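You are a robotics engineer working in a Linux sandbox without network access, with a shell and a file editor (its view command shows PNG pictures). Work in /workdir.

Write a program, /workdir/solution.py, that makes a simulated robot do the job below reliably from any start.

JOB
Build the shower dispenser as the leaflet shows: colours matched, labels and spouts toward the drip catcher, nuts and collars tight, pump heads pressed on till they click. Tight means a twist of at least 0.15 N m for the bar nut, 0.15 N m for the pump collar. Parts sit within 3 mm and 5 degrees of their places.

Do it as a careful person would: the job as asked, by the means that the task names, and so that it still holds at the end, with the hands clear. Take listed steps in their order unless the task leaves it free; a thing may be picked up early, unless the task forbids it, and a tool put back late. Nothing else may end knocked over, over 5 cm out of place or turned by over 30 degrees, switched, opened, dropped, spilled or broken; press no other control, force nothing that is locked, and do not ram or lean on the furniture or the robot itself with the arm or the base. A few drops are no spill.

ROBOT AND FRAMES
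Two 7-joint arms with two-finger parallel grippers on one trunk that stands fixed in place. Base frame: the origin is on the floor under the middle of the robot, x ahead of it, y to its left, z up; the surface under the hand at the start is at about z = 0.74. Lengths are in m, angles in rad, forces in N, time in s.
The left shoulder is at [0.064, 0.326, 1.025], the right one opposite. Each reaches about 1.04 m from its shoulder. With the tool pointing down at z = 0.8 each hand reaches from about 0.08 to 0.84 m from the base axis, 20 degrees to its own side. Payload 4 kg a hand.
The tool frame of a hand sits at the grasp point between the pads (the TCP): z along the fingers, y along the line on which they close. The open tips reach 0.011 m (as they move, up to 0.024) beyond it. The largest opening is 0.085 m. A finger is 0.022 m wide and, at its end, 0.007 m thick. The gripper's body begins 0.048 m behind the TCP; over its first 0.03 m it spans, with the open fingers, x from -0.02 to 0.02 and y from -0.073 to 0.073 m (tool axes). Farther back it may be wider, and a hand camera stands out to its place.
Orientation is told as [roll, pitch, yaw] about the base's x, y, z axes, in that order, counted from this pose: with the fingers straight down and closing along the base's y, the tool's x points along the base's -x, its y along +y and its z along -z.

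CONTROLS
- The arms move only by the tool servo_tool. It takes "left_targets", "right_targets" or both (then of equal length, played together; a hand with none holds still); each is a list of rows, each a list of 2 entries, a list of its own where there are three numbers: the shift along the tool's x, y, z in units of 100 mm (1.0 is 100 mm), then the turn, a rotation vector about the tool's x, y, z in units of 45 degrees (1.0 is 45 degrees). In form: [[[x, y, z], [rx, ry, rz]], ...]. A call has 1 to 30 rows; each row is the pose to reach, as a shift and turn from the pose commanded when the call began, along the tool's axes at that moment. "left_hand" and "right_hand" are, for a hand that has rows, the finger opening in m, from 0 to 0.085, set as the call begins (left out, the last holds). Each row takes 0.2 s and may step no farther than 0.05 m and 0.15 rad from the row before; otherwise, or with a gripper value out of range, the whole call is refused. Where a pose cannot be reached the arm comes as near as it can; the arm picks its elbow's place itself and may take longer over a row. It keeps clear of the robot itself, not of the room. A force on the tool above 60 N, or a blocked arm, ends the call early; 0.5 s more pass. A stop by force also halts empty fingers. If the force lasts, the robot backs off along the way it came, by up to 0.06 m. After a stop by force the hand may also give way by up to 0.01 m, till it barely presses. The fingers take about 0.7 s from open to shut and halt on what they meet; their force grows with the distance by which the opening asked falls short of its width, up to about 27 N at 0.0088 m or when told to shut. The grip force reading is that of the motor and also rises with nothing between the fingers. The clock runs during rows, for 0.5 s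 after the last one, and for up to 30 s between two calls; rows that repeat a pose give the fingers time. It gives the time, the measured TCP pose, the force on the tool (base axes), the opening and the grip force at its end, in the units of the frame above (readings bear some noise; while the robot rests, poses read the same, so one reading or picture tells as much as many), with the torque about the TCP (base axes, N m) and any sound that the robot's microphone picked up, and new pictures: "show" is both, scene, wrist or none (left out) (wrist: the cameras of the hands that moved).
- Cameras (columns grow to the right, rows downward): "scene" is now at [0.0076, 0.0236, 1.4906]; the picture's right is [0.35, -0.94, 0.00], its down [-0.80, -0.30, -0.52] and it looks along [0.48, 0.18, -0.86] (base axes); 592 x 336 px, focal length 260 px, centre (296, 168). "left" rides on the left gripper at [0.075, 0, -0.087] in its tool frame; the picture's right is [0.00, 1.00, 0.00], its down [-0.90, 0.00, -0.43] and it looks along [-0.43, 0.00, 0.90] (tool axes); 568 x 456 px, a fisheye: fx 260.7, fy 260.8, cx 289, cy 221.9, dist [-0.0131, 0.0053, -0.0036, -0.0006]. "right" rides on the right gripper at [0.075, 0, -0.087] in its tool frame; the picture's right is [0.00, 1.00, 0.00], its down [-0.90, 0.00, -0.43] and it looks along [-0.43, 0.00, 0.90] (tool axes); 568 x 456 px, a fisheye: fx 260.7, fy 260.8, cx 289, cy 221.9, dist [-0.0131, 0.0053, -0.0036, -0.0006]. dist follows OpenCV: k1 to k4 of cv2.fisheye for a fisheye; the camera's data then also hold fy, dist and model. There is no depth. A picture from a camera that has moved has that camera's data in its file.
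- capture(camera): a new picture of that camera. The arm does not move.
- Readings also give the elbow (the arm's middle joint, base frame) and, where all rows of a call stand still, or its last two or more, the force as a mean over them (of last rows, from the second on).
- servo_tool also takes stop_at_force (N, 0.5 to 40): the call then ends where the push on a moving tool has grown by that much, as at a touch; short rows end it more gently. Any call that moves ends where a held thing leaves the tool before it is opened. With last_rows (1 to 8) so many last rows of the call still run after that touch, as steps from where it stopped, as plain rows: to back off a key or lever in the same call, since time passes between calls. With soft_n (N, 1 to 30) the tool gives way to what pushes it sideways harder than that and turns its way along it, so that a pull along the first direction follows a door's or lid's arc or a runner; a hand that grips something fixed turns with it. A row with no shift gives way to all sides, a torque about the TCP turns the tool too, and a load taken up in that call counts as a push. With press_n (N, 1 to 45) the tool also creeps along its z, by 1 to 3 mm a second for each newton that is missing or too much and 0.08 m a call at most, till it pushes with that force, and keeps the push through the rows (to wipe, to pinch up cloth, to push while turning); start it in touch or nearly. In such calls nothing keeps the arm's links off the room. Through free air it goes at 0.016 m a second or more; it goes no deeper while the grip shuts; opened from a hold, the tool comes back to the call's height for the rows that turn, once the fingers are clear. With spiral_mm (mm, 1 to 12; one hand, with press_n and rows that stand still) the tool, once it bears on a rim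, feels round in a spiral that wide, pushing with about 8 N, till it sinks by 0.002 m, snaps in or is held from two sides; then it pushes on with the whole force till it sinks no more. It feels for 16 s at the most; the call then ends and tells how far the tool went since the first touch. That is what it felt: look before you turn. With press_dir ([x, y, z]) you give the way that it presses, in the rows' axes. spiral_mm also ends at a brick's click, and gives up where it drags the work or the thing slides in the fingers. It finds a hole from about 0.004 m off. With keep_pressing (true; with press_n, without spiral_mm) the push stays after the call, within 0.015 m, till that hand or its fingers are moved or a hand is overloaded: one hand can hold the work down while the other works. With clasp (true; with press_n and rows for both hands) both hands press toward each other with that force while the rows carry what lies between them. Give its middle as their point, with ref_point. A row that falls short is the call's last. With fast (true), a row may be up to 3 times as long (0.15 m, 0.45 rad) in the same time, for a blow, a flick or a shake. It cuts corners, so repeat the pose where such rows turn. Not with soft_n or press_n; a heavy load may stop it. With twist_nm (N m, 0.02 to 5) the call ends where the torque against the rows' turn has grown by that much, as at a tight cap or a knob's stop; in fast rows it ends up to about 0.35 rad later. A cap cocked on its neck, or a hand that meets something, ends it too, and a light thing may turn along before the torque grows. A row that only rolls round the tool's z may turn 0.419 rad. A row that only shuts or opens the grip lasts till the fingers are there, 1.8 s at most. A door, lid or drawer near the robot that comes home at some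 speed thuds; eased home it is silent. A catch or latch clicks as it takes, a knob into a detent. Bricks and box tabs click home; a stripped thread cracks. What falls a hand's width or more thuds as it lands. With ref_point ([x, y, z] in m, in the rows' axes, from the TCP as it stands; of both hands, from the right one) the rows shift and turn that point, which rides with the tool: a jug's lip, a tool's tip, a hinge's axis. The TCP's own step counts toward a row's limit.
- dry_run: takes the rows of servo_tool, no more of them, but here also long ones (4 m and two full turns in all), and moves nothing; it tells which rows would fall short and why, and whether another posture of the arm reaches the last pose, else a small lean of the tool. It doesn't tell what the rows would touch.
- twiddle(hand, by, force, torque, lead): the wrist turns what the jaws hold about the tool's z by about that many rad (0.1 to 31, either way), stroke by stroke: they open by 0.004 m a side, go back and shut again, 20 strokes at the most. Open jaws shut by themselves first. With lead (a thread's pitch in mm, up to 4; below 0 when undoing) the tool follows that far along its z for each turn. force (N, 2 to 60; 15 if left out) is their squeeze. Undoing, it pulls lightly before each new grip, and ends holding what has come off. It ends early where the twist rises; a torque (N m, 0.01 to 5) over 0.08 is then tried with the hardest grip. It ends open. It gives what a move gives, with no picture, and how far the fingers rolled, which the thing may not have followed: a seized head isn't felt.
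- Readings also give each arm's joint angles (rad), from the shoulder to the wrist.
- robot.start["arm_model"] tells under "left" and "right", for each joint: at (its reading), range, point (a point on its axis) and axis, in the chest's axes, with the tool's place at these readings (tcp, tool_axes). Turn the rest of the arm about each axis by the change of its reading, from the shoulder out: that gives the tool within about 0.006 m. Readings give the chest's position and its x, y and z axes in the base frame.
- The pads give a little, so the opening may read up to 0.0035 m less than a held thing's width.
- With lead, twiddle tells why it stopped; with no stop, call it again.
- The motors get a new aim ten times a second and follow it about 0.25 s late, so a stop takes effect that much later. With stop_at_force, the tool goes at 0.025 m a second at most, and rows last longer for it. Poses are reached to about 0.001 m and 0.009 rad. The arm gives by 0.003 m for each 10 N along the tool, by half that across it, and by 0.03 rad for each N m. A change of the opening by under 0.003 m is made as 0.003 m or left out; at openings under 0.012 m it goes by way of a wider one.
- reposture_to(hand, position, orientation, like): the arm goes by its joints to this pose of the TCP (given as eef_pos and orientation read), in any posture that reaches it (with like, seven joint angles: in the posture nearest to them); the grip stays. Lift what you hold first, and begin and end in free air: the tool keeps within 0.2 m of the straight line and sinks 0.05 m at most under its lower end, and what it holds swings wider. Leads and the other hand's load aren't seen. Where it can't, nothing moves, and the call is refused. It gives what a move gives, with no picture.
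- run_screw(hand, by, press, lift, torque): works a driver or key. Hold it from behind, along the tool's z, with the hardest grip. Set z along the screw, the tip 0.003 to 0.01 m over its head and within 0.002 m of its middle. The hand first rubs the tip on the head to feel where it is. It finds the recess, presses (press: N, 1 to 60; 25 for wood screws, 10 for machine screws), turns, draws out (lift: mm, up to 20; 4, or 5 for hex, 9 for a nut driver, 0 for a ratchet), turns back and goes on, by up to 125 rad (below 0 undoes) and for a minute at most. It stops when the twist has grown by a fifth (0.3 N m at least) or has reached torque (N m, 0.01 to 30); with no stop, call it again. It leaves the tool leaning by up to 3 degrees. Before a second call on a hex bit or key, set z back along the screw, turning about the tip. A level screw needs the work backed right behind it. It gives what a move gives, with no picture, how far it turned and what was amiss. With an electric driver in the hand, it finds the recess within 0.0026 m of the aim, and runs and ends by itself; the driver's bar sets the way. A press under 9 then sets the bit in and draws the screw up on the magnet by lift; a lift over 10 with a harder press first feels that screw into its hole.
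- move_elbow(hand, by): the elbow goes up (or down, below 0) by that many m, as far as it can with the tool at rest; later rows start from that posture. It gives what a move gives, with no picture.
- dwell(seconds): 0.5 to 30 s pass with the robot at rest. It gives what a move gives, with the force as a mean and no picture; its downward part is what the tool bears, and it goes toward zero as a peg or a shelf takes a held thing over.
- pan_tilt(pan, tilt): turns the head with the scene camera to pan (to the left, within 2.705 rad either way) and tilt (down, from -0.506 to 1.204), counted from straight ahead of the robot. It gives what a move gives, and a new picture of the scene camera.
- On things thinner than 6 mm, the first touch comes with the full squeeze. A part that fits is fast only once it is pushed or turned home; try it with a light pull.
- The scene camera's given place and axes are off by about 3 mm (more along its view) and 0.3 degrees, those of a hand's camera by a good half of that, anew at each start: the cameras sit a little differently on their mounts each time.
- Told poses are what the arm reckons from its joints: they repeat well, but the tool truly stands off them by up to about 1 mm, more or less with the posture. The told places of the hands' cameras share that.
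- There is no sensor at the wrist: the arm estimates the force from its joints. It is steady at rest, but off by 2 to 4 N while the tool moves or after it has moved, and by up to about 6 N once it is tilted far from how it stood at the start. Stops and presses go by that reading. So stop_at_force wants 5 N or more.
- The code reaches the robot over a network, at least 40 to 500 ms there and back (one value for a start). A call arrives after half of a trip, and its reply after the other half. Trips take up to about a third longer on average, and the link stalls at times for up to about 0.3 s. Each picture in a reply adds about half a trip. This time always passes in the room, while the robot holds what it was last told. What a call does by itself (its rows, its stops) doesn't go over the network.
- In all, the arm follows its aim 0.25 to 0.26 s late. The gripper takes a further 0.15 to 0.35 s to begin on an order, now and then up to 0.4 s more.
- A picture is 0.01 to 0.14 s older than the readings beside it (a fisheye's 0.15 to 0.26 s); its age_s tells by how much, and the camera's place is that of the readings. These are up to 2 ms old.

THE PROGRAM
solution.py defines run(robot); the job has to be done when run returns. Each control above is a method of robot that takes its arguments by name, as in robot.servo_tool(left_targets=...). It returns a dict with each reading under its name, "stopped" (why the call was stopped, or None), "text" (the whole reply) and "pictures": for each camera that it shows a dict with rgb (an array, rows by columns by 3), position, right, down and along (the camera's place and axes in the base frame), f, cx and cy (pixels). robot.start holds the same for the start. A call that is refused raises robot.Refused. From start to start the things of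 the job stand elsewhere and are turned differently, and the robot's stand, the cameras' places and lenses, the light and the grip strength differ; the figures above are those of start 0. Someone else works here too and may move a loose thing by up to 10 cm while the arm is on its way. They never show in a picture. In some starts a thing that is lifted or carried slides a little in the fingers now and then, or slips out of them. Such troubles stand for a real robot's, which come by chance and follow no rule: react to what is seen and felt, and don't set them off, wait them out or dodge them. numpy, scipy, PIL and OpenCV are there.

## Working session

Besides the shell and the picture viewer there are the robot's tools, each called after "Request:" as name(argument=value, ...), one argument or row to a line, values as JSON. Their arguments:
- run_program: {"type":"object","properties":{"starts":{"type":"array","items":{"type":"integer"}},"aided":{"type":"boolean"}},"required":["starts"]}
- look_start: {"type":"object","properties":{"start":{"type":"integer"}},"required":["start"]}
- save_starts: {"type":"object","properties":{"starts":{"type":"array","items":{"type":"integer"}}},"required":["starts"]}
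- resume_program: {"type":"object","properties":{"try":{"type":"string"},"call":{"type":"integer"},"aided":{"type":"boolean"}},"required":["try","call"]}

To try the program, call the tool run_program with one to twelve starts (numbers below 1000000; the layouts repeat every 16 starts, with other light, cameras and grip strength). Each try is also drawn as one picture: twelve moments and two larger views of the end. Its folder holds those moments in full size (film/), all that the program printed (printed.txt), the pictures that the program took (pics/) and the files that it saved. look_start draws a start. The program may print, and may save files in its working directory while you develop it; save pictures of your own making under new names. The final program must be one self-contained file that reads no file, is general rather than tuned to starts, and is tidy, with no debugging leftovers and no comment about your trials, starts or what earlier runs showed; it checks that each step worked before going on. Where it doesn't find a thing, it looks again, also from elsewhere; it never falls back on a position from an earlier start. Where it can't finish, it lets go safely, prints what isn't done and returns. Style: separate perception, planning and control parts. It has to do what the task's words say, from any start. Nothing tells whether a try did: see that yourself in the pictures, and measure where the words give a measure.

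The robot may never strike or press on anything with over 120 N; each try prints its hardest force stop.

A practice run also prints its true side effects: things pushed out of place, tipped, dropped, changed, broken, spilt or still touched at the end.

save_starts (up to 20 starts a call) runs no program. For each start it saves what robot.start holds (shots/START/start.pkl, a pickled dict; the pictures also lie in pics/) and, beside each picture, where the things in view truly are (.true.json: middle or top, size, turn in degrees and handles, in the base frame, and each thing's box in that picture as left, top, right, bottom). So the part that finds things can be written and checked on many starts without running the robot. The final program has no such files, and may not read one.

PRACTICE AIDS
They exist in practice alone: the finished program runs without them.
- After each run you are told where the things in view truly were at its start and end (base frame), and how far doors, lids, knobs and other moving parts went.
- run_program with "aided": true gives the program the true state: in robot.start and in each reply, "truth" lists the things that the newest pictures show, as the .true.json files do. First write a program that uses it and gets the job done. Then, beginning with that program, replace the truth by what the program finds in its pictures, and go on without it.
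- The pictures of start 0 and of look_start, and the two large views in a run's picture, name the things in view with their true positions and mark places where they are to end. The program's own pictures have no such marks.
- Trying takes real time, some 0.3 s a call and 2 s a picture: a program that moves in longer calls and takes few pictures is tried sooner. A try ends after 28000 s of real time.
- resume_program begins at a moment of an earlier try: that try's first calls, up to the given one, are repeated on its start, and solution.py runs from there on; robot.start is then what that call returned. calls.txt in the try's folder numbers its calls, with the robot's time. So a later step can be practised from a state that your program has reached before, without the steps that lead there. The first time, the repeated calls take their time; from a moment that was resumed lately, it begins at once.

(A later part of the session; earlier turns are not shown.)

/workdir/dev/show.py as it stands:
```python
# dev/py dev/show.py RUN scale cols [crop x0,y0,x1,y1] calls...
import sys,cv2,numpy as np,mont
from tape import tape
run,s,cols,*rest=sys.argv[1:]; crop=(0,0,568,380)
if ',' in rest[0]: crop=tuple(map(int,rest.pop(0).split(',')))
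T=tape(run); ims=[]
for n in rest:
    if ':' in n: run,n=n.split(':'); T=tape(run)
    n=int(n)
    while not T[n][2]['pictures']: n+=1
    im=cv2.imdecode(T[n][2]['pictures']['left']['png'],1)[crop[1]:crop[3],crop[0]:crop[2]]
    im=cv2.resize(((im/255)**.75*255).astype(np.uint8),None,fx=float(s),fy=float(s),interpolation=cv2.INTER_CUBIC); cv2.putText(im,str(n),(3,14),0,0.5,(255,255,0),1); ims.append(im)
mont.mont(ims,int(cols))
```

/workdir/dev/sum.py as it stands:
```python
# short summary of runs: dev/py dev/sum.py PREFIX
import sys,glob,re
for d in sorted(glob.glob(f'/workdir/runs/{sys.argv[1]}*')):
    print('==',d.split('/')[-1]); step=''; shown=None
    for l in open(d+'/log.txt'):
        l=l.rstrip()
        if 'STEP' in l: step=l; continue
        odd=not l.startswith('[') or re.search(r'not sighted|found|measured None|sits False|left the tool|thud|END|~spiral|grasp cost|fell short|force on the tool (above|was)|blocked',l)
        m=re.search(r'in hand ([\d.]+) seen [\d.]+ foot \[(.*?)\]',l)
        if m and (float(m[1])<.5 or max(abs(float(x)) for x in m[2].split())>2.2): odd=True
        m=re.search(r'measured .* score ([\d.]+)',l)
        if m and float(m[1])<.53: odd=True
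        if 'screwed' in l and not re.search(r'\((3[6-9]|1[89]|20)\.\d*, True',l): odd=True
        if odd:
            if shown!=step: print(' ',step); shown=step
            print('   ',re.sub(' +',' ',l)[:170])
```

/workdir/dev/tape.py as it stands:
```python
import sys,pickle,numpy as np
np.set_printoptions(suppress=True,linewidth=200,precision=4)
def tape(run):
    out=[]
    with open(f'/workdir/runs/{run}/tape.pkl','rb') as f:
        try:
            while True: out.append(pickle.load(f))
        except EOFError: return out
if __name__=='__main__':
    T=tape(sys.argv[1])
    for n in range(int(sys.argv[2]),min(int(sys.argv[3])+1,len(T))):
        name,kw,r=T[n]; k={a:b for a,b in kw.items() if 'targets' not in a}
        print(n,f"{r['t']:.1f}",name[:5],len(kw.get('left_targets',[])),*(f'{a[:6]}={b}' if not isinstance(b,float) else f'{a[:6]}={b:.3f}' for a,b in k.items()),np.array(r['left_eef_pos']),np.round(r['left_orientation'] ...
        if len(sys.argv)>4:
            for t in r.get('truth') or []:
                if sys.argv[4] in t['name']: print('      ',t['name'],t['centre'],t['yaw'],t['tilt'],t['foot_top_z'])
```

Request:
run_program(
  starts=[136,139,140,141,142,143,144,145,146,147,148,149],
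  aided=true,
)

```text
start 136: the program ran to its end; ended at 2224 s after 649 calls; force stops 0; side effects: none; picture: runs/033_start136/film.png
truly, at the start (base frame, m): dispenser stand middle [0.394, 0.202, 0.804], turned -169.0 degrees; drip catcher middle [0.367, 0.47, 0.753], turned -89.0 degrees; locking bar middle [0.292, 0.469, 0.76], turned -89.0 degrees; shampoo flask middle [0.459, 0.386, 0.808], turned -89.0 degrees; marker ring middle [0.281, -0.112, 0.748], turned -91.0 degrees; pump core middle [0.5, -0.076, 0.812], turned -91.0 degrees; conditioner flask middle [0.456, 0.556, 0.808], turned -89.0 degrees; marker ring middle [0.28, -0.177, 0.748], turned -91.0 degrees; pump core middle [0.498, -0.146, 0.812], turned -91.0 degrees; shower gel flask middle [0.457, 0.471, 0.808], turned -89.0 degrees; marker ring middle [0.282, -0.047, 0.748], turned -91.0 degrees; pump core middle [0.497, -0.216, 0.812], turned -91.0 degrees; bar nut middle [0.279, -0.24, 0.75], turned -91.0 degrees; bar nut middle [0.344, -0.241, 0.75], turned -91.0 degrees; pump collar middle [0.347, -0.048, 0.753], turned -91.0 degrees; pump head middle [0.414, -0.082, 0.755], turned -91.0 degrees
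truly, at the end (base frame, m): dispenser stand middle [0.393, 0.202, 0.804], turned -169.0 degrees; drip catcher middle [0.386, 0.237, 0.761], turned -169.0 degrees; locking bar middle [0.399, 0.176, 0.853], turned -169.0 degrees; shampoo flask middle [0.47, 0.19, 0.816], turned -170.0 degrees; marker ring middle [0.469, 0.19, 0.861], turned -61.0 degrees; pump core middle [0.5, -0.076, 0.812], turned -91.0 degrees; conditioner flask middle [0.399, 0.176, 0.816], turned -170.0 degrees; marker ring middle [0.399, 0.176, 0.861], turned -94.0 degrees; pump core middle [0.498, -0.146, 0.812], turned -91.0 degrees; shower gel flask middle [0.328, 0.163, 0.816], turned -169.0 degrees; marker ring middle [0.328, 0.163, 0.861], turned -51.0 degrees; pump core middle [0.497, -0.216, 0.812], turned -91.0 degrees; bar nut middle [0.518, 0.198, 0.863], turned -59.0 degrees; bar nut middle [0.278, 0.153, 0.863], turned -55.0 degrees; pump collar middle [0.347, -0.048, 0.753], turned -91.0 degrees; pump head middle [0.414, -0.082, 0.755], turned -91.0 degrees
Stopped: the pump core is lost. Not done: pump core, pump core, pump core, collar, collar, collar, pump head, pump head, pump head.

start 139: the program ran to its end; ended at 1930 s after 532 calls; force stops 0; side effects: none; picture: runs/033_start139/film.png
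truly, at the start (base frame, m): dispenser stand middle [0.547, 0.277, 0.804], turned 12.0 degrees; drip catcher middle [0.517, 0.584, 0.753], turned -83.0 degrees; locking bar middle [0.442, 0.557, 0.76], turned -87.0 degrees; shampoo flask middle [0.611, 0.48, 0.808], turned -87.0 degrees; marker ring middle [0.427, -0.02, 0.748], turned -90.0 degrees; pump core middle [0.645, 0.02, 0.812], turned -90.0 degrees; conditioner flask middle [0.603, 0.65, 0.808], turned -87.0 degrees; marker ring middle [0.427, -0.085, 0.748], turned -90.0 degrees; pump core middle [0.645, -0.05, 0.812], turned -90.0 degrees; shower gel flask middle [0.607, 0.565, 0.808], turned -87.0 degrees; marker ring middle [0.427, 0.045, 0.748], turned -90.0 degrees; pump core middle [0.645, -0.12, 0.812], turned -90.0 degrees; bar nut middle [0.427, -0.148, 0.75], turned -90.0 degrees; bar nut middle [0.492, -0.148, 0.75], turned -90.0 degrees; pump collar middle [0.492, 0.045, 0.753], turned -90.0 degrees; pump head middle [0.56, 0.012, 0.755], turned -90.0 degrees
truly, at the end (base frame, m): dispenser stand middle [0.547, 0.277, 0.804], turned 12.0 degrees; drip catcher middle [0.554, 0.242, 0.761], turned -168.0 degrees; locking bar middle [0.542, 0.303, 0.853], turned -168.0 degrees; shampoo flask middle [0.471, 0.288, 0.816], turned 13.0 degrees; marker ring middle [0.471, 0.288, 0.861], turned -30.0 degrees; pump core middle [0.471, 0.288, 0.844], turned -61.0 degrees; conditioner flask middle [0.542, 0.303, 0.816], turned 12.0 degrees; marker ring middle [0.542, 0.302, 0.861], turned -78.0 degrees; pump core middle [0.542, 0.303, 0.844], turned -64.0 degrees; shower gel flask middle [0.611, 0.318, 0.816], turned 12.0 degrees; marker ring middle [0.611, 0.317, 0.861], turned 1.0 degrees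; pump core middle [0.611, 0.319, 0.844], turned -48.0 degrees; bar nut middle [0.422, 0.277, 0.863], turned -40.0 degrees; bar nut middle [0.66, 0.329, 0.863], turned -7.0 degrees; pump collar middle [0.471, 0.288, 0.876], turned -82.0 degrees; pump head middle [0.475, 0.269, 0.91], turned 12.0 degrees

start 140: the program ran to its end; ended at 1627 s after 433 calls; force stops 0; side effects: none; picture: runs/033_start140/film.png
truly, at the start (base frame, m): dispenser stand middle [0.5, 0.219, 0.804], turned 83.0 degrees; drip catcher middle [0.419, 0.548, 0.753], turned -90.0 degrees; locking bar middle [0.344, 0.547, 0.76], turned -90.0 degrees; shampoo flask middle [0.509, 0.463, 0.808], turned -90.0 degrees; marker ring middle [0.335, -0.054, 0.748], turned -93.0 degrees; pump core middle [0.555, -0.025, 0.812], turned -93.0 degrees; conditioner flask middle [0.509, 0.633, 0.808], turned -90.0 degrees; marker ring middle [0.332, -0.119, 0.748], turned -93.0 degrees; pump core middle [0.551, -0.095, 0.812], turned -93.0 degrees; shower gel flask middle [0.509, 0.548, 0.808], turned -90.0 degrees; marker ring middle [0.338, 0.011, 0.748], turned -93.0 degrees; pump core middle [0.548, -0.164, 0.812], turned -93.0 degrees; bar nut middle [0.329, -0.182, 0.75], turned -93.0 degrees; bar nut middle [0.394, -0.185, 0.75], turned -93.0 degrees; pump collar middle [0.403, 0.008, 0.753], turned -93.0 degrees; pump head middle [0.469, -0.029, 0.755], turned -93.0 degrees
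truly, at the end (base frame, m): dispenser stand middle [0.499, 0.219, 0.804], turned 83.0 degrees; drip catcher middle [0.535, 0.214, 0.761], turned 83.0 degrees; locking bar middle [0.473, 0.223, 0.853], turned 83.0 degrees; shampoo flask middle [0.464, 0.151, 0.816], turned 84.0 degrees; marker ring middle [0.464, 0.151, 0.861], turned -128.0 degrees; pump core middle [0.464, 0.15, 0.844], turned -81.0 degrees; conditioner flask middle [0.472, 0.222, 0.816], turned 83.0 degrees; marker ring middle [0.472, 0.221, 0.861], turned -70.0 degrees; pump core middle [0.473, 0.222, 0.844], turned -66.0 degrees; shower gel flask middle [0.482, 0.294, 0.816], turned 83.0 degrees; marker ring middle [0.482, 0.294, 0.861], turned -91.0 degrees; pump core middle [0.482, 0.294, 0.844], turned -51.0 degrees; bar nut middle [0.457, 0.101, 0.863], turned -90.0 degrees; bar nut middle [0.487, 0.343, 0.863], turned 26.0 degrees; pump collar middle [0.464, 0.151, 0.876], turned -73.0 degrees; pump head middle [0.502, 0.292, 0.91], turned 83.0 degrees

start 141: the program ran to its end; ended at 1835 s after 480 calls; force stops 0; side effects: none; picture: runs/033_start141/film.png
truly, at the start (base frame, m): dispenser stand middle [0.453, 0.206, 0.804], turned 87.0 degrees; drip catcher middle [0.415, 0.52, 0.753], turned -90.0 degrees; locking bar middle [0.34, 0.52, 0.76], turned -90.0 degrees; shampoo flask middle [0.505, 0.435, 0.808], turned -90.0 degrees; marker ring middle [0.327, -0.07, 0.748], turned -90.0 degrees; pump core middle [0.545, -0.03, 0.812], turned -90.0 degrees; conditioner flask middle [0.505, 0.605, 0.808], turned -90.0 degrees; marker ring middle [0.327, -0.135, 0.748], turned -90.0 degrees; pump core middle [0.545, -0.1, 0.812], turned -90.0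 degrees; shower gel flask middle [0.505, 0.52, 0.808], turned -90.0 degrees; marker ring middle [0.327, -0.005, 0.748], turned -90.0 degrees; pump core middle [0.545, -0.17, 0.812], turned -90.0 degrees; bar nut middle [0.327, -0.198, 0.75], turned -90.0 degrees; bar nut middle [0.392, -0.198, 0.75], turned -90.0 degrees; pump collar middle [0.392, -0.005, 0.753], turned -90.0 degrees; pump head middle [0.46, -0.038, 0.755], turned -90.0 degrees
truly, at the end (base frame, m): dispenser stand middle [0.453, 0.206, 0.804], turned 87.0 degrees; drip catcher middle [0.49, 0.205, 0.761], turned 87.0 degrees; locking bar middle [0.427, 0.207, 0.853], turned 87.0 degrees; shampoo flask middle [0.423, 0.135, 0.816], turned 89.0 degrees; marker ring middle [0.423, 0.135, 0.861], turned -122.0 degrees; pump core middle [0.423, 0.135, 0.844], turned -94.0 degrees; conditioner flask middle [0.427, 0.207, 0.816], turned 88.0 degrees; marker ring middle [0.426, 0.207, 0.861], turned -94.0 degrees; pump core middle [0.427, 0.207, 0.844], turned -61.0 degrees; shower gel flask middle [0.43, 0.279, 0.816], turned 88.0 degrees; marker ring middle [0.429, 0.279, 0.861], turned -94.0 degrees; pump core middle [0.43, 0.279, 0.844], turned -45.0 degrees; bar nut middle [0.421, 0.085, 0.863], turned -97.0 degrees; bar nut middle [0.432, 0.329, 0.863], turned -51.0 degrees; pump collar middle [0.423, 0.135, 0.876], turned -51.0 degrees; pump head middle [0.45, 0.278, 0.909], turned 87.0 degrees

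start 142: the program ran to its end; ended at 1737 s after 428 calls; force stops 0; side effects: none; picture: runs/033_start142/film.png
truly, at the start (base frame, m): dispenser stand middle [0.349, 0.26, 0.804], turned -48.0 degrees; drip catcher middle [0.372, 0.569, 0.753], turned -88.0 degrees; locking bar middle [0.297, 0.566, 0.76], turned -88.0 degrees; shampoo flask middle [0.466, 0.488, 0.808], turned -88.0 degrees; marker ring middle [0.282, -0.013, 0.748], turned -92.0 degrees; pump core middle [0.502, 0.02, 0.812], turned -92.0 degrees; conditioner flask middle [0.459, 0.658, 0.808], turned -88.0 degrees; marker ring middle [0.28, -0.078, 0.748], turned -92.0 degrees; pump core middle [0.499, -0.05, 0.812], turned -92.0 degrees; shower gel flask middle [0.462, 0.573, 0.808], turned -88.0 degrees; marker ring middle [0.285, 0.052, 0.748], turned -92.0 degrees; pump core middle [0.497, -0.12, 0.812], turned -92.0 degrees; bar nut middle [0.278, -0.141, 0.75], turned -92.0 degrees; bar nut middle [0.343, -0.143, 0.75], turned -92.0 degrees; pump collar middle [0.35, 0.05, 0.753], turned -92.0 degrees; pump head middle [0.416, 0.015, 0.755], turned -92.0 degrees
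truly, at the end (base frame, m): dispenser stand middle [0.349, 0.259, 0.804], turned -48.0 degrees; drip catcher middle [0.322, 0.234, 0.761], turned 132.0 degrees; locking bar middle [0.368, 0.278, 0.853], turned 132.0 degrees; shampoo flask middle [0.32, 0.331, 0.816], turned -47.0 degrees; marker ring middle [0.32, 0.33, 0.861], turned -79.0 degrees; pump core middle [0.32, 0.331, 0.844], turned -62.0 degrees; conditioner flask middle [0.368, 0.277, 0.816], turned -48.0 degrees; marker ring middle [0.368, 0.276, 0.861], turned -48.0 degrees; pump core middle [0.417, 0.224, 0.844], turned -63.0 degrees; shower gel flask middle [0.416, 0.224, 0.816], turned -47.0 degrees; marker ring middle [0.417, 0.224, 0.861], turned -48.0 degrees; pump core middle [0.369, 0.277, 0.844], turned -48.0 degrees; bar nut middle [0.286, 0.368, 0.863], turned -40.0 degrees; bar nut middle [0.451, 0.187, 0.863], turned -37.0 degrees; pump collar middle [0.32, 0.331, 0.876], turned -53.0 degrees; pump head middle [0.305, 0.318, 0.91], turned -48.0 degrees

start 143: the program ran to its end; ended at 1603 s after 425 calls; force stops 0; side effects: none; picture: runs/033_start143/film.png
truly, at the start (base frame, m): dispenser stand middle [0.516, 0.221, 0.804], turned -165.0 degrees; drip catcher middle [0.516, 0.54, 0.753], turned -87.0 degrees; locking bar middle [0.441, 0.537, 0.76], turned -87.0 degrees; shampoo flask middle [0.61, 0.46, 0.808], turned -87.0 degrees; marker ring middle [0.431, -0.058, 0.748], turned -94.0 degrees; pump core middle [0.651, -0.033, 0.812], turned -94.0 degrees; conditioner flask middle [0.601, 0.63, 0.808], turned -87.0 degrees; marker ring middle [0.426, -0.123, 0.748], turned -94.0 degrees; pump core middle [0.646, -0.103, 0.812], turned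 -94.0 degrees; shower gel flask middle [0.605, 0.545, 0.808], turned -87.0 degrees; marker ring middle [0.436, 0.007, 0.748], turned -94.0 degrees; pump core middle [0.641, -0.173, 0.812], turned -94.0 degrees; bar nut middle [0.422, -0.185, 0.75], turned -94.0 degrees; bar nut middle [0.487, -0.19, 0.75], turned -94.0 degrees; pump collar middle [0.5, 0.002, 0.753], turned -94.0 degrees; pump head middle [0.566, -0.035, 0.755], turned -94.0 degrees
truly, at the end (base frame, m): dispenser stand middle [0.516, 0.22, 0.804], turned -165.0 degrees; drip catcher middle [0.507, 0.255, 0.761], turned -165.0 degrees; locking bar middle [0.524, 0.194, 0.853], turned -165.0 degrees; shampoo flask middle [0.593, 0.213, 0.816], turned -165.0 degrees; marker ring middle [0.593, 0.213, 0.861], turned -38.0 degrees; pump core middle [0.524, 0.194, 0.844], turned -75.0 degrees; conditioner flask middle [0.524, 0.194, 0.816], turned -164.0 degrees; marker ring middle [0.523, 0.194, 0.861], turned -36.0 degrees; pump core middle [0.594, 0.213, 0.844], turned -76.0 degrees; shower gel flask middle [0.454, 0.176, 0.816], turned -165.0 degrees; marker ring middle [0.454, 0.176, 0.861], turned -43.0 degrees; pump core middle [0.453, 0.176, 0.844], turned -74.0 degrees; bar nut middle [0.641, 0.225, 0.863], turned -38.0 degrees; bar nut middle [0.405, 0.163, 0.863], turned -56.0 degrees; pump collar middle [0.593, 0.213, 0.876], turned -79.0 degrees; pump head middle [0.589, 0.232, 0.909], turned -165.0 degrees

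start 144: the program ran to its end; ended at 1656 s after 444 calls; force stops 0; side effects: none; picture: runs/033_start144/film.png
truly, at the start (base frame, m): dispenser stand middle [0.419, 0.262, 0.804], turned 69.0 degrees; drip catcher middle [0.416, 0.569, 0.753], turned -90.0 degrees; locking bar middle [0.341, 0.569, 0.76], turned -90.0 degrees; shampoo flask middle [0.506, 0.484, 0.808], turned -90.0 degrees; marker ring middle [0.327, -0.02, 0.748], turned -90.0 degrees; pump core middle [0.545, 0.02, 0.812], turned -90.0 degrees; conditioner flask middle [0.506, 0.654, 0.808], turned -90.0 degrees; marker ring middle [0.327, -0.085, 0.748], turned -90.0 degrees; pump core middle [0.545, -0.05, 0.812], turned -90.0 degrees; shower gel flask middle [0.506, 0.569, 0.808], turned -90.0 degrees; marker ring middle [0.327, 0.045, 0.748], turned -90.0 degrees; pump core middle [0.545, -0.12, 0.812], turned -90.0 degrees; bar nut middle [0.327, -0.148, 0.75], turned -90.0 degrees; bar nut middle [0.392, -0.148, 0.75], turned -90.0 degrees; pump collar middle [0.392, 0.045, 0.753], turned -90.0 degrees; pump head middle [0.46, 0.012, 0.755], turned -90.0 degrees
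truly, at the end (base frame, m): dispenser stand middle [0.418, 0.262, 0.804], turned 69.0 degrees; drip catcher middle [0.452, 0.249, 0.761], turned -111.0 degrees; locking bar middle [0.394, 0.272, 0.853], turned -111.0 degrees; shampoo flask middle [0.367, 0.205, 0.816], turned 70.0 degrees; marker ring middle [0.367, 0.205, 0.861], turned -22.0 degrees; pump core middle [0.368, 0.205, 0.844], turned -80.0 degrees; conditioner flask middle [0.393, 0.272, 0.816], turned 69.0 degrees; marker ring middle [0.393, 0.272, 0.861], turned -62.0 degrees; pump core middle [0.393, 0.272, 0.844], turned -50.0 degrees; shower gel flask middle [0.419, 0.34, 0.816], turned 70.0 degrees; marker ring middle [0.419, 0.34, 0.861], turned -22.0 degrees; bar nut middle [0.438, 0.386, 0.863], turned 21.0 degrees; bar nut middle [0.349, 0.159, 0.863], turned -38.0 degrees; pump collar middle [0.367, 0.205, 0.876], turned -85.0 degrees; pump head middle [0.437, 0.332, 0.91], turned 70.0 degrees; pump collar middle [0.393, 0.272, 0.876], turned -146.0 degrees

start 145: the program ran to its end; ended at 1670 s after 424 calls; force stops 0; side effects: none; picture: runs/033_start145/film.png
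truly, at the start (base frame, m): dispenser stand middle [0.45, 0.269, 0.804], turned -23.0 degrees; drip catcher middle [0.419, 0.621, 0.753], turned -88.0 degrees; locking bar middle [0.344, 0.619, 0.76], turned -88.0 degrees; shampoo flask middle [0.512, 0.54, 0.808], turned -88.0 degrees; marker ring middle [0.327, 0.03, 0.748], turned -90.0 degrees; pump core middle [0.545, 0.07, 0.812], turned -90.0 degrees; conditioner flask middle [0.506, 0.709, 0.808], turned -88.0 degrees; marker ring middle [0.327, -0.035, 0.748], turned -90.0 degrees; pump core middle [0.545, 0.0, 0.812], turned -90.0 degrees; shower gel flask middle [0.509, 0.625, 0.808], turned -88.0 degrees; marker ring middle [0.327, 0.095, 0.748], turned -90.0 degrees; pump core middle [0.545, -0.07, 0.812], turned -90.0 degrees; bar nut middle [0.327, -0.098, 0.75], turned -90.0 degrees; bar nut middle [0.392, -0.098, 0.75], turned -90.0 degrees; pump collar middle [0.392, 0.095, 0.753], turned -90.0 degrees; pump head middle [0.46, 0.062, 0.755], turned -90.0 degrees
truly, at the end (base frame, m): dispenser stand middle [0.45, 0.269, 0.804], turned -23.0 degrees; drip catcher middle [0.435, 0.235, 0.761], turned 157.0 degrees; locking bar middle [0.461, 0.293, 0.853], turned 157.0 degrees; shampoo flask middle [0.394, 0.322, 0.816], turned -23.0 degrees; marker ring middle [0.394, 0.322, 0.861], turned -70.0 degrees; pump core middle [0.395, 0.322, 0.844], turned -68.0 degrees; conditioner flask middle [0.461, 0.293, 0.816], turned -22.0 degrees; marker ring middle [0.46, 0.293, 0.861], turned -68.0 degrees; pump core middle [0.461, 0.294, 0.844], turned -67.0 degrees; shower gel flask middle [0.527, 0.265, 0.816], turned -23.0 degrees; marker ring middle [0.527, 0.265, 0.861], turned -71.0 degrees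; pump core middle [0.527, 0.265, 0.844], turned -54.0 degrees; bar nut middle [0.573, 0.246, 0.863], turned -58.0 degrees; bar nut middle [0.348, 0.341, 0.863], turned -43.0 degrees; pump collar middle [0.527, 0.265, 0.876], turned -119.0 degrees; pump head middle [0.387, 0.303, 0.909], turned -23.0 degrees

start 146: the program ran to its end; ended at 1713 s after 487 calls; force stops 0; side effects: none; picture: runs/033_start146/film.png
truly, at the start (base frame, m): dispenser stand middle [0.507, 0.106, 0.804], turned -101.0 degrees; drip catcher middle [0.465, 0.42, 0.753], turned -90.0 degrees; locking bar middle [0.39, 0.42, 0.76], turned -90.0 degrees; shampoo flask middle [0.555, 0.335, 0.808], turned -90.0 degrees; marker ring middle [0.377, -0.17, 0.748], turned -90.0 degrees; pump core middle [0.595, -0.13, 0.812], turned -90.0 degrees; conditioner flask middle [0.555, 0.505, 0.808], turned -90.0 degrees; marker ring middle [0.377, -0.235, 0.748], turned -90.0 degrees; pump core middle [0.595, -0.2, 0.812], turned -90.0 degrees; shower gel flask middle [0.555, 0.42, 0.808], turned -90.0 degrees; marker ring middle [0.377, -0.105, 0.748], turned -90.0 degrees; pump core middle [0.595, -0.27, 0.812], turned -90.0 degrees; bar nut middle [0.377, -0.298, 0.75], turned -90.0 degrees; bar nut middle [0.442, -0.298, 0.75], turned -90.0 degrees; pump collar middle [0.442, -0.105, 0.753], turned -90.0 degrees; pump head middle [0.51, -0.138, 0.755], turned -90.0 degrees
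truly, at the end (base frame, m): dispenser stand middle [0.507, 0.106, 0.804], turned -101.0 degrees; drip catcher middle [0.471, 0.112, 0.761], turned 79.0 degrees; locking bar middle [0.533, 0.101, 0.853], turned 79.0 degrees; shampoo flask middle [0.546, 0.172, 0.816], turned -101.0 degrees; marker ring middle [0.546, 0.172, 0.861], turned -101.0 degrees; conditioner flask middle [0.533, 0.101, 0.816], turned -100.0 degrees; marker ring middle [0.533, 0.101, 0.861], turned -101.0 degrees; pump core middle [0.533, 0.101, 0.844], turned -70.0 degrees; shower gel flask middle [0.52, 0.029, 0.816], turned -101.0 degrees; marker ring middle [0.519, 0.029, 0.861], turned -101.0 degrees; pump core middle [0.52, 0.03, 0.844], turned -85.0 degrees; bar nut middle [0.556, 0.221, 0.863], turned -64.0 degrees; bar nut middle [0.511, -0.019, 0.863], turned -102.0 degrees; pump collar middle [0.546, 0.172, 0.876], turned -70.0 degrees; pump head middle [0.527, 0.175, 0.909], turned -100.0 degrees; pump collar middle [0.52, 0.029, 0.876], turned 1.0 degrees

start 147: the program ran to its end; ended at 1800 s after 493 calls; force stops 0; side effects: none; picture: runs/033_start147/film.png
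truly, at the start (base frame, m): dispenser stand middle [0.449, 0.211, 0.804], turned 44.0 degrees; drip catcher middle [0.407, 0.554, 0.753], turned 92.0 degrees; locking bar middle [0.34, 0.52, 0.76], turned -90.0 degrees; shampoo flask middle [0.505, 0.435, 0.808], turned -90.0 degrees; marker ring middle [0.336, -0.056, 0.748], turned -90.0 degrees; pump core middle [0.554, -0.016, 0.812], turned -90.0 degrees; conditioner flask middle [0.505, 0.605, 0.808], turned -90.0 degrees; marker ring middle [0.336, -0.121, 0.748], turned -90.0 degrees; pump core middle [0.554, -0.086, 0.812], turned -90.0 degrees; shower gel flask middle [0.505, 0.52, 0.808], turned -90.0 degrees; marker ring middle [0.336, 0.009, 0.748], turned -90.0 degrees; pump core middle [0.554, -0.156, 0.812], turned -90.0 degrees; bar nut middle [0.336, -0.184, 0.75], turned -90.0 degrees; bar nut middle [0.401, -0.184, 0.75], turned -90.0 degrees; pump collar middle [0.401, 0.009, 0.753], turned -90.0 degrees; pump head middle [0.469, -0.024, 0.755], turned -90.0 degrees
truly, at the end (base frame, m): dispenser stand middle [0.449, 0.211, 0.804], turned 44.0 degrees; drip catcher middle [0.473, 0.185, 0.761], turned 44.0 degrees; locking bar middle [0.43, 0.231, 0.853], turned -136.0 degrees; shampoo flask middle [0.379, 0.18, 0.816], turned 44.0 degrees; marker ring middle [0.38, 0.181, 0.861], turned -17.0 degrees; pump core middle [0.378, 0.18, 0.844], turned -93.0 degrees; conditioner flask middle [0.43, 0.23, 0.816], turned 44.0 degrees; marker ring middle [0.43, 0.23, 0.861], turned -47.0 degrees; pump core middle [0.43, 0.23, 0.844], turned -61.0 degrees; shower gel flask middle [0.483, 0.28, 0.816], turned 44.0 degrees; marker ring middle [0.483, 0.28, 0.861], turned -31.0 degrees; pump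 core middle [0.482, 0.28, 0.844], turned -45.0 degrees; bar nut middle [0.342, 0.146, 0.863], turned 8.0 degrees; bar nut middle [0.518, 0.315, 0.863], turned 0.0 degrees; pump collar middle [0.379, 0.18, 0.876], turned -67.0 degrees; pump head middle [0.392, 0.166, 0.91], turned 44.0 degrees

start 148: the program ran to its end; ended at 1615 s after 427 calls; force stops 0; side effects: none; picture: runs/033_start148/film.png
truly, at the start (base frame, m): dispenser stand middle [0.461, 0.215, 0.804], turned -91.0 degrees; drip catcher middle [0.415, 0.52, 0.753], turned -90.0 degrees; locking bar middle [0.34, 0.52, 0.76], turned -90.0 degrees; shampoo flask middle [0.505, 0.435, 0.808], turned -90.0 degrees; marker ring middle [0.328, -0.062, 0.748], turned -87.0 degrees; pump core middle [0.544, -0.011, 0.812], turned -87.0 degrees; conditioner flask middle [0.505, 0.605, 0.808], turned -90.0 degrees; marker ring middle [0.332, -0.127, 0.748], turned -87.0 degrees; pump core middle [0.548, -0.081, 0.812], turned -87.0 degrees; shower gel flask middle [0.505, 0.52, 0.808], turned -90.0 degrees; marker ring middle [0.325, 0.003, 0.748], turned -87.0 degrees; pump core middle [0.551, -0.151, 0.812], turned -87.0 degrees; bar nut middle [0.335, -0.19, 0.75], turned -87.0 degrees; bar nut middle [0.4, -0.187, 0.75], turned -87.0 degrees; pump collar middle [0.39, 0.006, 0.753], turned -87.0 degrees; pump head middle [0.459, -0.023, 0.755], turned -87.0 degrees
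truly, at the end (base frame, m): dispenser stand middle [0.462, 0.215, 0.804], turned -91.0 degrees; drip catcher middle [0.426, 0.214, 0.761], turned 89.0 degrees; locking bar middle [0.489, 0.214, 0.853], turned 90.0 degrees; shampoo flask middle [0.489, 0.286, 0.816], turned -89.0 degrees; marker ring middle [0.489, 0.287, 0.861], turned -61.0 degrees; pump core middle [0.489, 0.215, 0.844], turned -59.0 degrees; conditioner flask middle [0.489, 0.214, 0.816], turned -89.0 degrees; marker ring middle [0.489, 0.214, 0.861], turned -61.0 degrees; pump core middle [0.489, 0.286, 0.844], turned -44.0 degrees; shower gel flask middle [0.488, 0.142, 0.816], turned -90.0 degrees; marker ring middle [0.488, 0.142, 0.861], turned -86.0 degrees; pump core middle [0.488, 0.142, 0.844], turned -75.0 degrees; bar nut middle [0.49, 0.336, 0.863], turned 42.0 degrees; bar nut middle [0.487, 0.092, 0.863], turned -142.0 degrees; pump collar middle [0.489, 0.286, 0.876], turned -28.0 degrees; pump head middle [0.47, 0.286, 0.909], turned -91.0 degrees

start 149: the program ran to its end; ended at 1693 s after 444 calls; force stops 0; side effects: none; picture: runs/033_start149/film.png
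truly, at the start (base frame, m): dispenser stand middle [0.463, 0.141, 0.804], turned -153.0 degrees; drip catcher middle [0.468, 0.455, 0.753], turned -90.0 degrees; locking bar middle [0.393, 0.455, 0.76], turned -90.0 degrees; shampoo flask middle [0.559, 0.371, 0.808], turned -90.0 degrees; marker ring middle [0.377, -0.12, 0.748], turned -90.0 degrees; pump core middle [0.595, -0.08, 0.812], turned -90.0 degrees; conditioner flask middle [0.558, 0.541, 0.808], turned -90.0 degrees; marker ring middle [0.377, -0.185, 0.748], turned -90.0 degrees; pump core middle [0.595, -0.15, 0.812], turned -90.0 degrees; shower gel flask middle [0.558, 0.456, 0.808], turned -90.0 degrees; marker ring middle [0.377, -0.055, 0.748], turned -90.0 degrees; pump core middle [0.595, -0.22, 0.812], turned -90.0 degrees; bar nut middle [0.377, -0.248, 0.75], turned -90.0 degrees; bar nut middle [0.442, -0.248, 0.75], turned -90.0 degrees; pump collar middle [0.442, -0.055, 0.753], turned -90.0 degrees; pump head middle [0.51, -0.088, 0.755], turned -90.0 degrees
truly, at the end (base frame, m): dispenser stand middle [0.463, 0.141, 0.804], turned -153.0 degrees; drip catcher middle [0.446, 0.172, 0.761], turned -153.0 degrees; locking bar middle [0.476, 0.116, 0.853], turned -153.0 degrees; shampoo flask middle [0.539, 0.149, 0.816], turned -152.0 degrees; marker ring middle [0.539, 0.149, 0.861], turned -34.0 degrees; pump core middle [0.54, 0.148, 0.844], turned -76.0 degrees; conditioner flask middle [0.475, 0.116, 0.816], turned -152.0 degrees; marker ring middle [0.475, 0.117, 0.861], turned -94.0 degrees; pump core middle [0.476, 0.116, 0.844], turned -77.0 degrees; shower gel flask middle [0.411, 0.084, 0.816], turned -152.0 degrees; marker ring middle [0.411, 0.085, 0.861],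 turned -34.0 degrees; pump core middle [0.411, 0.084, 0.844], turned -77.0 degrees; bar nut middle [0.584, 0.171, 0.863], turned 1.0 degrees; bar nut middle [0.366, 0.062, 0.863], turned -52.0 degrees; pump collar middle [0.539, 0.149, 0.876], turned -68.0 degrees; pump head middle [0.531, 0.166, 0.909], turned -153.0 degrees
```

```bash
cd /workdir; dev/py dev/sum.py 033 | cut -c1-190 | grep -v "in hand 0.[4-9]" | head -120; dev/rs 033_start136 230 | tail -32
```

```text
== 033_start136
  [24 84s] STEP drip catcher 0 cpu 35
    [43 160s] sits False [4.9 0.7 2.2] [ 2.6 -2.4 -0.2]
    Trying again: the drip catcher doesn't sit right.
  [234 983s] STEP pump core -0.072 cpu 70
    [235 988s] not sighted pump core 0.15 0.79
    [238 995s] not sighted pump core 0.36 0.89
    [238 995s] found pump core None
    [348 1294s] found pump core None
    [357 1320s] found pump core None
    [365 1343s] found pump core [ 0.3595 -0.1521 0.7484] 0 0 0.68
    [370 1364s] not sighted pump core 0.15 0.84
    [373 1371s] not sighted pump core 0.17 0.90
    [373 1371s] found pump core None
    [491 1708s] found pump core None
    [500 1734s] found pump core None
    [508 1757s] found pump core [ 0.36 -0.1521 0.7493] 0 0 0.66
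    [513 1780s] not sighted pump core 0.12 0.86
    [516 1786s] not sighted pump core 0.15 0.89
    [516 1786s] found pump core None
    [606 2073s] found pump core None
    [615 2100s] found pump core None
    [623 2123s] found pump core [ 0.3595 -0.1527 0.7497] 0 0 0.67
    Trying again: the pump core can't be made out.
  [627 2137s] STEP pump core -0.072 cpu 437
    [628 2145s] not sighted pump core 0.19 0.81
    [631 2152s] not sighted pump core 0.21 0.90
    [631 2152s] found pump core None
    Stopped: the pump core is lost. Not done: pump core, pump core, pump core, collar, collar, collar, pump head, pump head, pump head.
    [649 2224s] END cpu 472
== 033_start139
  [24 74s] STEP drip catcher 0 cpu 35
    [33 122s] ~ servo_tool None stopped in row 4 (left hand): the held thing left the tool; the commanded pose is now the measured one -2.0
    Trying again: the drip catcher slipped out of the fingers.
  [33 122s] STEP drip catcher 0 cpu 37
    [74 239s] ~spiral [0.0009, 0.0014, -0.003]
  [153 432s] STEP nut -0.122 cpu 87
    [167 479s] ~spiral [0.0003, -0.0001, -0.0019]
  [410 1625s] STEP pump head 0.0 cpu 140
    [421 1651s] ~ servo_tool None stopped in row 4 (left hand): the held thing left the tool; the commanded pose is now the measured one -0.2
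    Trying again: the pump head slipped out of the fingers.
  [421 1651s] STEP pump head 0.0 cpu 142
    [449 1750s] grasp cost 10.5 blind False span 0.025 slack 0.020 tcp in thing [-2. 0.6 29.8]
    Trying again: the pump head was set down for a better grip.
  [497 1865s] STEP pump head 0.072 cpu 198
    Trying again: the pump head doesn't click.
  [517 1908s] STEP pump head 0.072 cpu 201
    [532 1930s] END cpu 202
== 033_start140
  [408 1574s] STEP pump head 0.072 cpu 107
    [433 1627s] END cpu 110
== 033_start141
  [140 585s] STEP nut 0.122 cpu 54
    [144 600s] not sighted nut 0.02 0.83
    Trying again: the nut isn't where it was.
  [144 600s] STEP nut 0.122 cpu 55
    [146 605s] not sighted nut 0.06 0.99
    [149 611s] not sighted nut 0.08 0.80
    [149 611s] found nut [ 0.3272 -0.2095 0.7445] 0 0 0.93
    [157 632s] ~ servo_tool None stopped in row 4 (left hand): the held thing left the tool; the commanded pose is now the measured one -0.5
    Trying again: the nut slipped out of the fingers.
  [259 1061s] STEP pump core -0.072 cpu 96
  [455 1780s] STEP pump head 0.072 cpu 135
    [480 1835s] END cpu 138
== 033_start142
  [259 1060s] STEP pump core 0.072 cpu 79
    [261 1066s] not sighted pump core 0.44 0.68
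  [406 1687s] STEP pump head 0.072 cpu 110
    [428 1737s] END cpu 113
== 033_start143
  [343 1442s] STEP pump head -0.072 cpu 96
    Trying again: the pump head doesn't click.
  [401 1555s] STEP pump head 0.072 cpu 104
    [425 1603s] END cpu 106
== 033_start144
  [118 347s] STEP nut -0.122 cpu 49
    [132 388s] ~spiral [-0.0021, 0.0016, -0.0002]
  [419 1603s] STEP pump head 0.072 cpu 106
    [444 1656s] END cpu 108
== 033_start145
  [122 369s] STEP nut -0.122 cpu 46
    [137 407s] ~spiral [-0.0016, 0.0023, -0.006]
  [400 1618s] STEP pump head 0.072 cpu 103
    [424 1670s] END cpu 106
== 033_start146
  [115 320s] STEP nut -0.122 cpu 48
    [120 336s] not sighted nut 0.16 0.83
    Trying again: the nut isn't where it was.
  [120 336s] STEP nut -0.122 cpu 51
    [122 340s] not sighted nut 0.08 1.00
    [125 346s] not sighted nut 0.14 0.79
    [125 346s] found nut [ 0.4059 -0.2902 0.7457] 0 0 0.94
  [243 928s] STEP pump core 0.0 cpu 74
  [261 968s] STEP pump core 0.072 cpu 78
  [365 1460s] STEP pump head -0.072 cpu 100
    Trying again: the pump head doesn't click.
  [386 1502s] STEP pump head -0.072 cpu 103
    Trying again: the pump head doesn't click.
  [464 1668s] STEP pump head 0.072 cpu 123
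    [472 1687s] grasp cost 3.6 blind False span 0.025 slack 0.012 tcp in thing [-9.2 13.4 29.4]
    [487 1712s] END cpu 126
== 033_start147
  [24 79s] STEP drip catcher 0 cpu 32
    [29 118s] not sighted drip catcher 0.14 1.00
    Trying again: the drip catcher isn't where it was.
  [29 118s] STEP drip catcher 0 cpu 33
    [31 122s] not sighted drip catcher 0.35 1.00
    [34 128s] not sighted drip catcher 0.25 0.75
    [34 128s] found drip catcher [0.4283 0.4945 0.7444] 92 0 0.92
    [39 144s] grasp cost 13.7 blind False span 0.034 slack 0.020 tcp in thing [-89.3 -0. 23.9]
    Trying again: the arm fell short.
  [44 154s] STEP drip catcher 0 cpu 36
    Trying again: the drip catcher was set down for a better grip.
  [53 198s] STEP drip catcher 0 cpu 36
    [86 274s] ~spiral [-0.0024, 0.0015, -0.0058]
  [467 1750s] STEP pump head 0.072 cpu 120
    [493 1800s] END cpu 123
== 033_start148
  [118 332s] STEP nut -0.122 cpu 47
  [140 554s] STEP nut 0.122 cpu 52
[369] fallen? 4 pump core [] [([0.5, -0.076, 0.812], 0), ([0.498, -0.146, 0.812], 0), ([0.497, -0.216, 0.812], 0)]
[369] searched False fallen False tilt 0
[382] fallen? 9 pump core ['[0.565 0.023 0.751] tilt 81 score 0.44 seen 1.39', '[ 0.18 -0.325 0.762] tilt 103 score 0.39 seen 1.40'] [([0.5, -0.076, 0.812], 0), ([0.498, -0.146, 0.812], 0), ([0.497, -0.216, 0.812], 0)]
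[397] fallen? 4 pump core [] [([0.5, -0.076, 0.812], 0), ([0.498, -0.146, 0.812], 0), ([0.497, -0.216, 0.812], 0)]
[397] searched False fallen False tilt 81
[406] fallen? 2 pump core [] []
[406] searched False fallen False tilt 103
[418] fallen? 3 pump core [] []
[418] searched False fallen False tilt 103
[449] fallen? 30 pump core ['[0.565 0.028 0.753] tilt 83 score 0.43 seen 1.44', '[0.567 0.081 0.76 ] tilt 78 score 0.41 seen 1.42'] [([0.5, -0.076, 0.812], 0), ([0.498, -0.146, 0.812], 0), ([0.497, -0.216, 0.812], 0)]
[464] fallen? 4 pump core [] [([0.5, -0.076, 0.812], 0), ([0.498, -0.146, 0.812], 0), ([0.497, -0.216, 0.812], 0)]
[464] searched False fallen False tilt 83
[480] fallen? 4 pump core [] [([0.5, -0.076, 0.812], 0)]
[480] searched False fallen False tilt 78
[512] fallen? 4 pump core [] [([0.5, -0.076, 0.812], 0), ([0.498, -0.146, 0.812], 0), ([0.497, -0.216, 0.812], 0)]
[512] searched False fallen False tilt 0
[525] fallen? 9 pump core ['[0.566 0.043 0.751] tilt 82 score 0.42 seen 1.44', '[ 0.181 -0.315 0.766] tilt 112 score 0.40 seen 1.37'] [([0.5, -0.076, 0.812], 0), ([0.498, -0.146, 0.812], 0), ([0.497, -0.216, 0.812], 0)]
[540] fallen? 4 pump core [] [([0.5, -0.076, 0.812], 0), ([0.498, -0.146, 0.812], 0), ([0.497, -0.216, 0.812], 0)]
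[540] searched False fallen False tilt 82
[549] fallen? 2 pump core [] []
[549] searched False fallen False tilt 112
[580] fallen? 30 pump core ['[0.565 0.035 0.76 ] tilt 95 score 0.42 seen 1.44'] [([0.5, -0.076, 0.812], 0), ([0.498, -0.146, 0.812], 0), ([0.497, -0.216, 0.812], 0)]
[595] fallen? 4 pump core [] [([0.5, -0.076, 0.812], 0), ([0.498, -0.146, 0.812], 0), ([0.497, -0.216, 0.812], 0)]
[595] searched False fallen False tilt 95
[627] fallen? 4 pump core [] [([0.5, -0.076, 0.812], 0), ([0.498, -0.146, 0.812], 0), ([0.497, -0.216, 0.812], 0)]
[627] searched False fallen False tilt 0
TA the pump core can't be made out.
[640] fallen? 9 pump core ['[ 0.181 -0.319 0.766] tilt 112 score 0.39 seen 1.37'] [([0.5, -0.076, 0.812], 0), ([0.498, -0.146, 0.812], 0), ([0.497, -0.216, 0.812], 0)]
[648] fallen? 2 pump core [] []
[648] searched False fallen False tilt 112
Stopped: the pump core is lost. Not done: pump core, pump core, pump core, collar, collar, collar, pump head, pump head, pump head.
[649] END
```

```bash
cd /workdir && head -12 runs/033_start136/log.txt | cut -c1-200; grep -n "pump core\|rack" runs/033_start136/log.txt | head -5; dev/py dev/show.py 033_start136 0.8 3 235 236 238; grep -n -B12 -A12 "doesn't click" runs/033_start143/log.txt | cut -c1-160
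```

```text
[24 84s] mount [ 0.6 -0.5 -0.8 -2.2  0.8  0.9] stand [0.3973 0.1748 0.74  ] -169.1
[24 84s] STEP drip catcher 0 cpu 35
[29 126s]    at [0.3668 0.4723 0.744 ] yaw 91 tilt 0 free z 0.7446 score 0.87
[32 132s]    picked w 0.0340 yaw-mid 1.04 pitch 0.00 roll 0.00 dev [0.5 0.1 0.3]
[37 148s]    seat [0.385  0.2375 0.752 ] guide [0. 0.] score 0.88 stand yaw -169.1
[40 153s]    inserted dev [-0.2 -0.3  1.7] F [ 0.2 -1.1  2.1] pitch -0.01
[43 160s]    measured [5.1 1.1 2.2] [ 2.6 -2.4 -0.2] score 0.93 seen 0.96
[43 160s]    sits False [4.9 0.7 2.2] [ 2.6 -2.4 -0.2]
Trying again: the drip catcher doesn't sit right.
[43 160s] STEP drip catcher 0 cpu 37
[47 173s]    at [0.381  0.2355 0.7551] yaw -169 tilt 4 free z 0.7551 score 0.93
[50 179s]    picked w 0.0340 yaw-mid 0.47 pitch -0.04 roll 0.05 dev [0.1 0.2 0.3]
95:[234 983s] STEP pump core -0.072 cpu 70
96:[235 988s]    not sighted pump core 0.15 0.79
97:[238 995s]    not sighted pump core 0.36 0.89
98:[238 995s]    found pump core  None
99:[244 1010s]    fallen? 6 pump core ['[0.564 0.032 0.763] tilt 74 score 0.44 seen 1.39', '[0.567 0.088 0.762] tilt 72 score 0.39 seen 1.44'] [([0.5, -0.076, 0.812], 0), ([0.498, -0.146, 0.812], 0), ([0.497, -0.216, 0.812], 0)]
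138-[331 1332s]    inserted dev [-0.4  0.4  0.2] F [-0.6  1.3  6.7] pitch -0.00
139-[336 1340s]    measured [ 0.5 -0.7  0.7] [0. 0. 0.] score 0.70 seen 1.00
140-[336 1340s]    sits True [-0.2  0.2  6.7] [0.  0.  0.1]
141-[341 1439s]    ~ twiddle None the twist at the wrist rose to the torque asked for 1.3
142-[341 1439s]    screwed (18.918999999999997, True) [0.4537 0.1772 0.8937]
143-[343 1442s]    measured [-0.9  0.3 -0.3] [0. 0. 0.] score 0.69 seen 1.00
144-[343 1442s] STEP pump head -0.072 cpu 96
145-[349 1460s]    at [ 0.5852 -0.0369  0.744 ] yaw -94 tilt 3 free z 0.7467 score 0.62
146-[352 1466s]    picked w 0.0249 yaw-mid 0.55 pitch 0.05 roll -0.00 dev [ 0.7 -0.   0.4]
147-[358 1477s]    in hand 0.78 seen 0.61 foot [0.9 0.8 0. ] [-0.2 -0.3 -0.4]
148-[358 1477s]    seat [0.592  0.2119 0.903 ] guide [0. 0.] score 0.35 stand yaw -165.1
149-[361 1482s]    inserted dev [ 0.3 -0.2  0.3] F [ 0.5 -0.2  3.7] pitch 0.01
150:Trying again: the pump head doesn't click.
151-[364 1486s] STEP pump head -0.072 cpu 99
152-[370 1496s]    in hand 0.77 seen 0.61 foot [ 0.2 -0.2 -0.5] [0.3 0.1 0.4]
153-[370 1496s]    seat [0.5923 0.2121 0.903 ] guide [ 0. -0.] score 0.33 stand yaw -165.1
154-[372 1500s]    inserted dev [0.3 0.1 0.7] F [ 0.  -0.7  5. ] pitch 0.01
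155-[375 1505s]    ~ servo_tool snap None 11.7
156-[376 1506s]    pressed 0.1 F [0.4 0.2 0. ]
157-[377 1508s] STEP pump head 0.0 cpu 100
158-[384 1526s]    at [ 0.5803 -0.1019  0.744 ] yaw -94 tilt 3 free z 0.7454 score 0.51
159-[387 1531s]    picked w 0.0249 yaw-mid 0.63 pitch 0.05 roll 0.00 dev [0.1 0.4 0.5]
160-[393 1542s]    in hand 0.76 seen 0.60 foot [0.5 0.9 0. ] [-0.6 -1.7 -0.9]
161-[393 1542s]    seat [0.5227 0.1935 0.903 ] guide [0. 0.] score 0.29 stand yaw -165.1
162-[396 1547s]    inserted dev [ 0.6 -0.3 -0. ] F [-0.1  1.3  3.6] pitch 0.03
```

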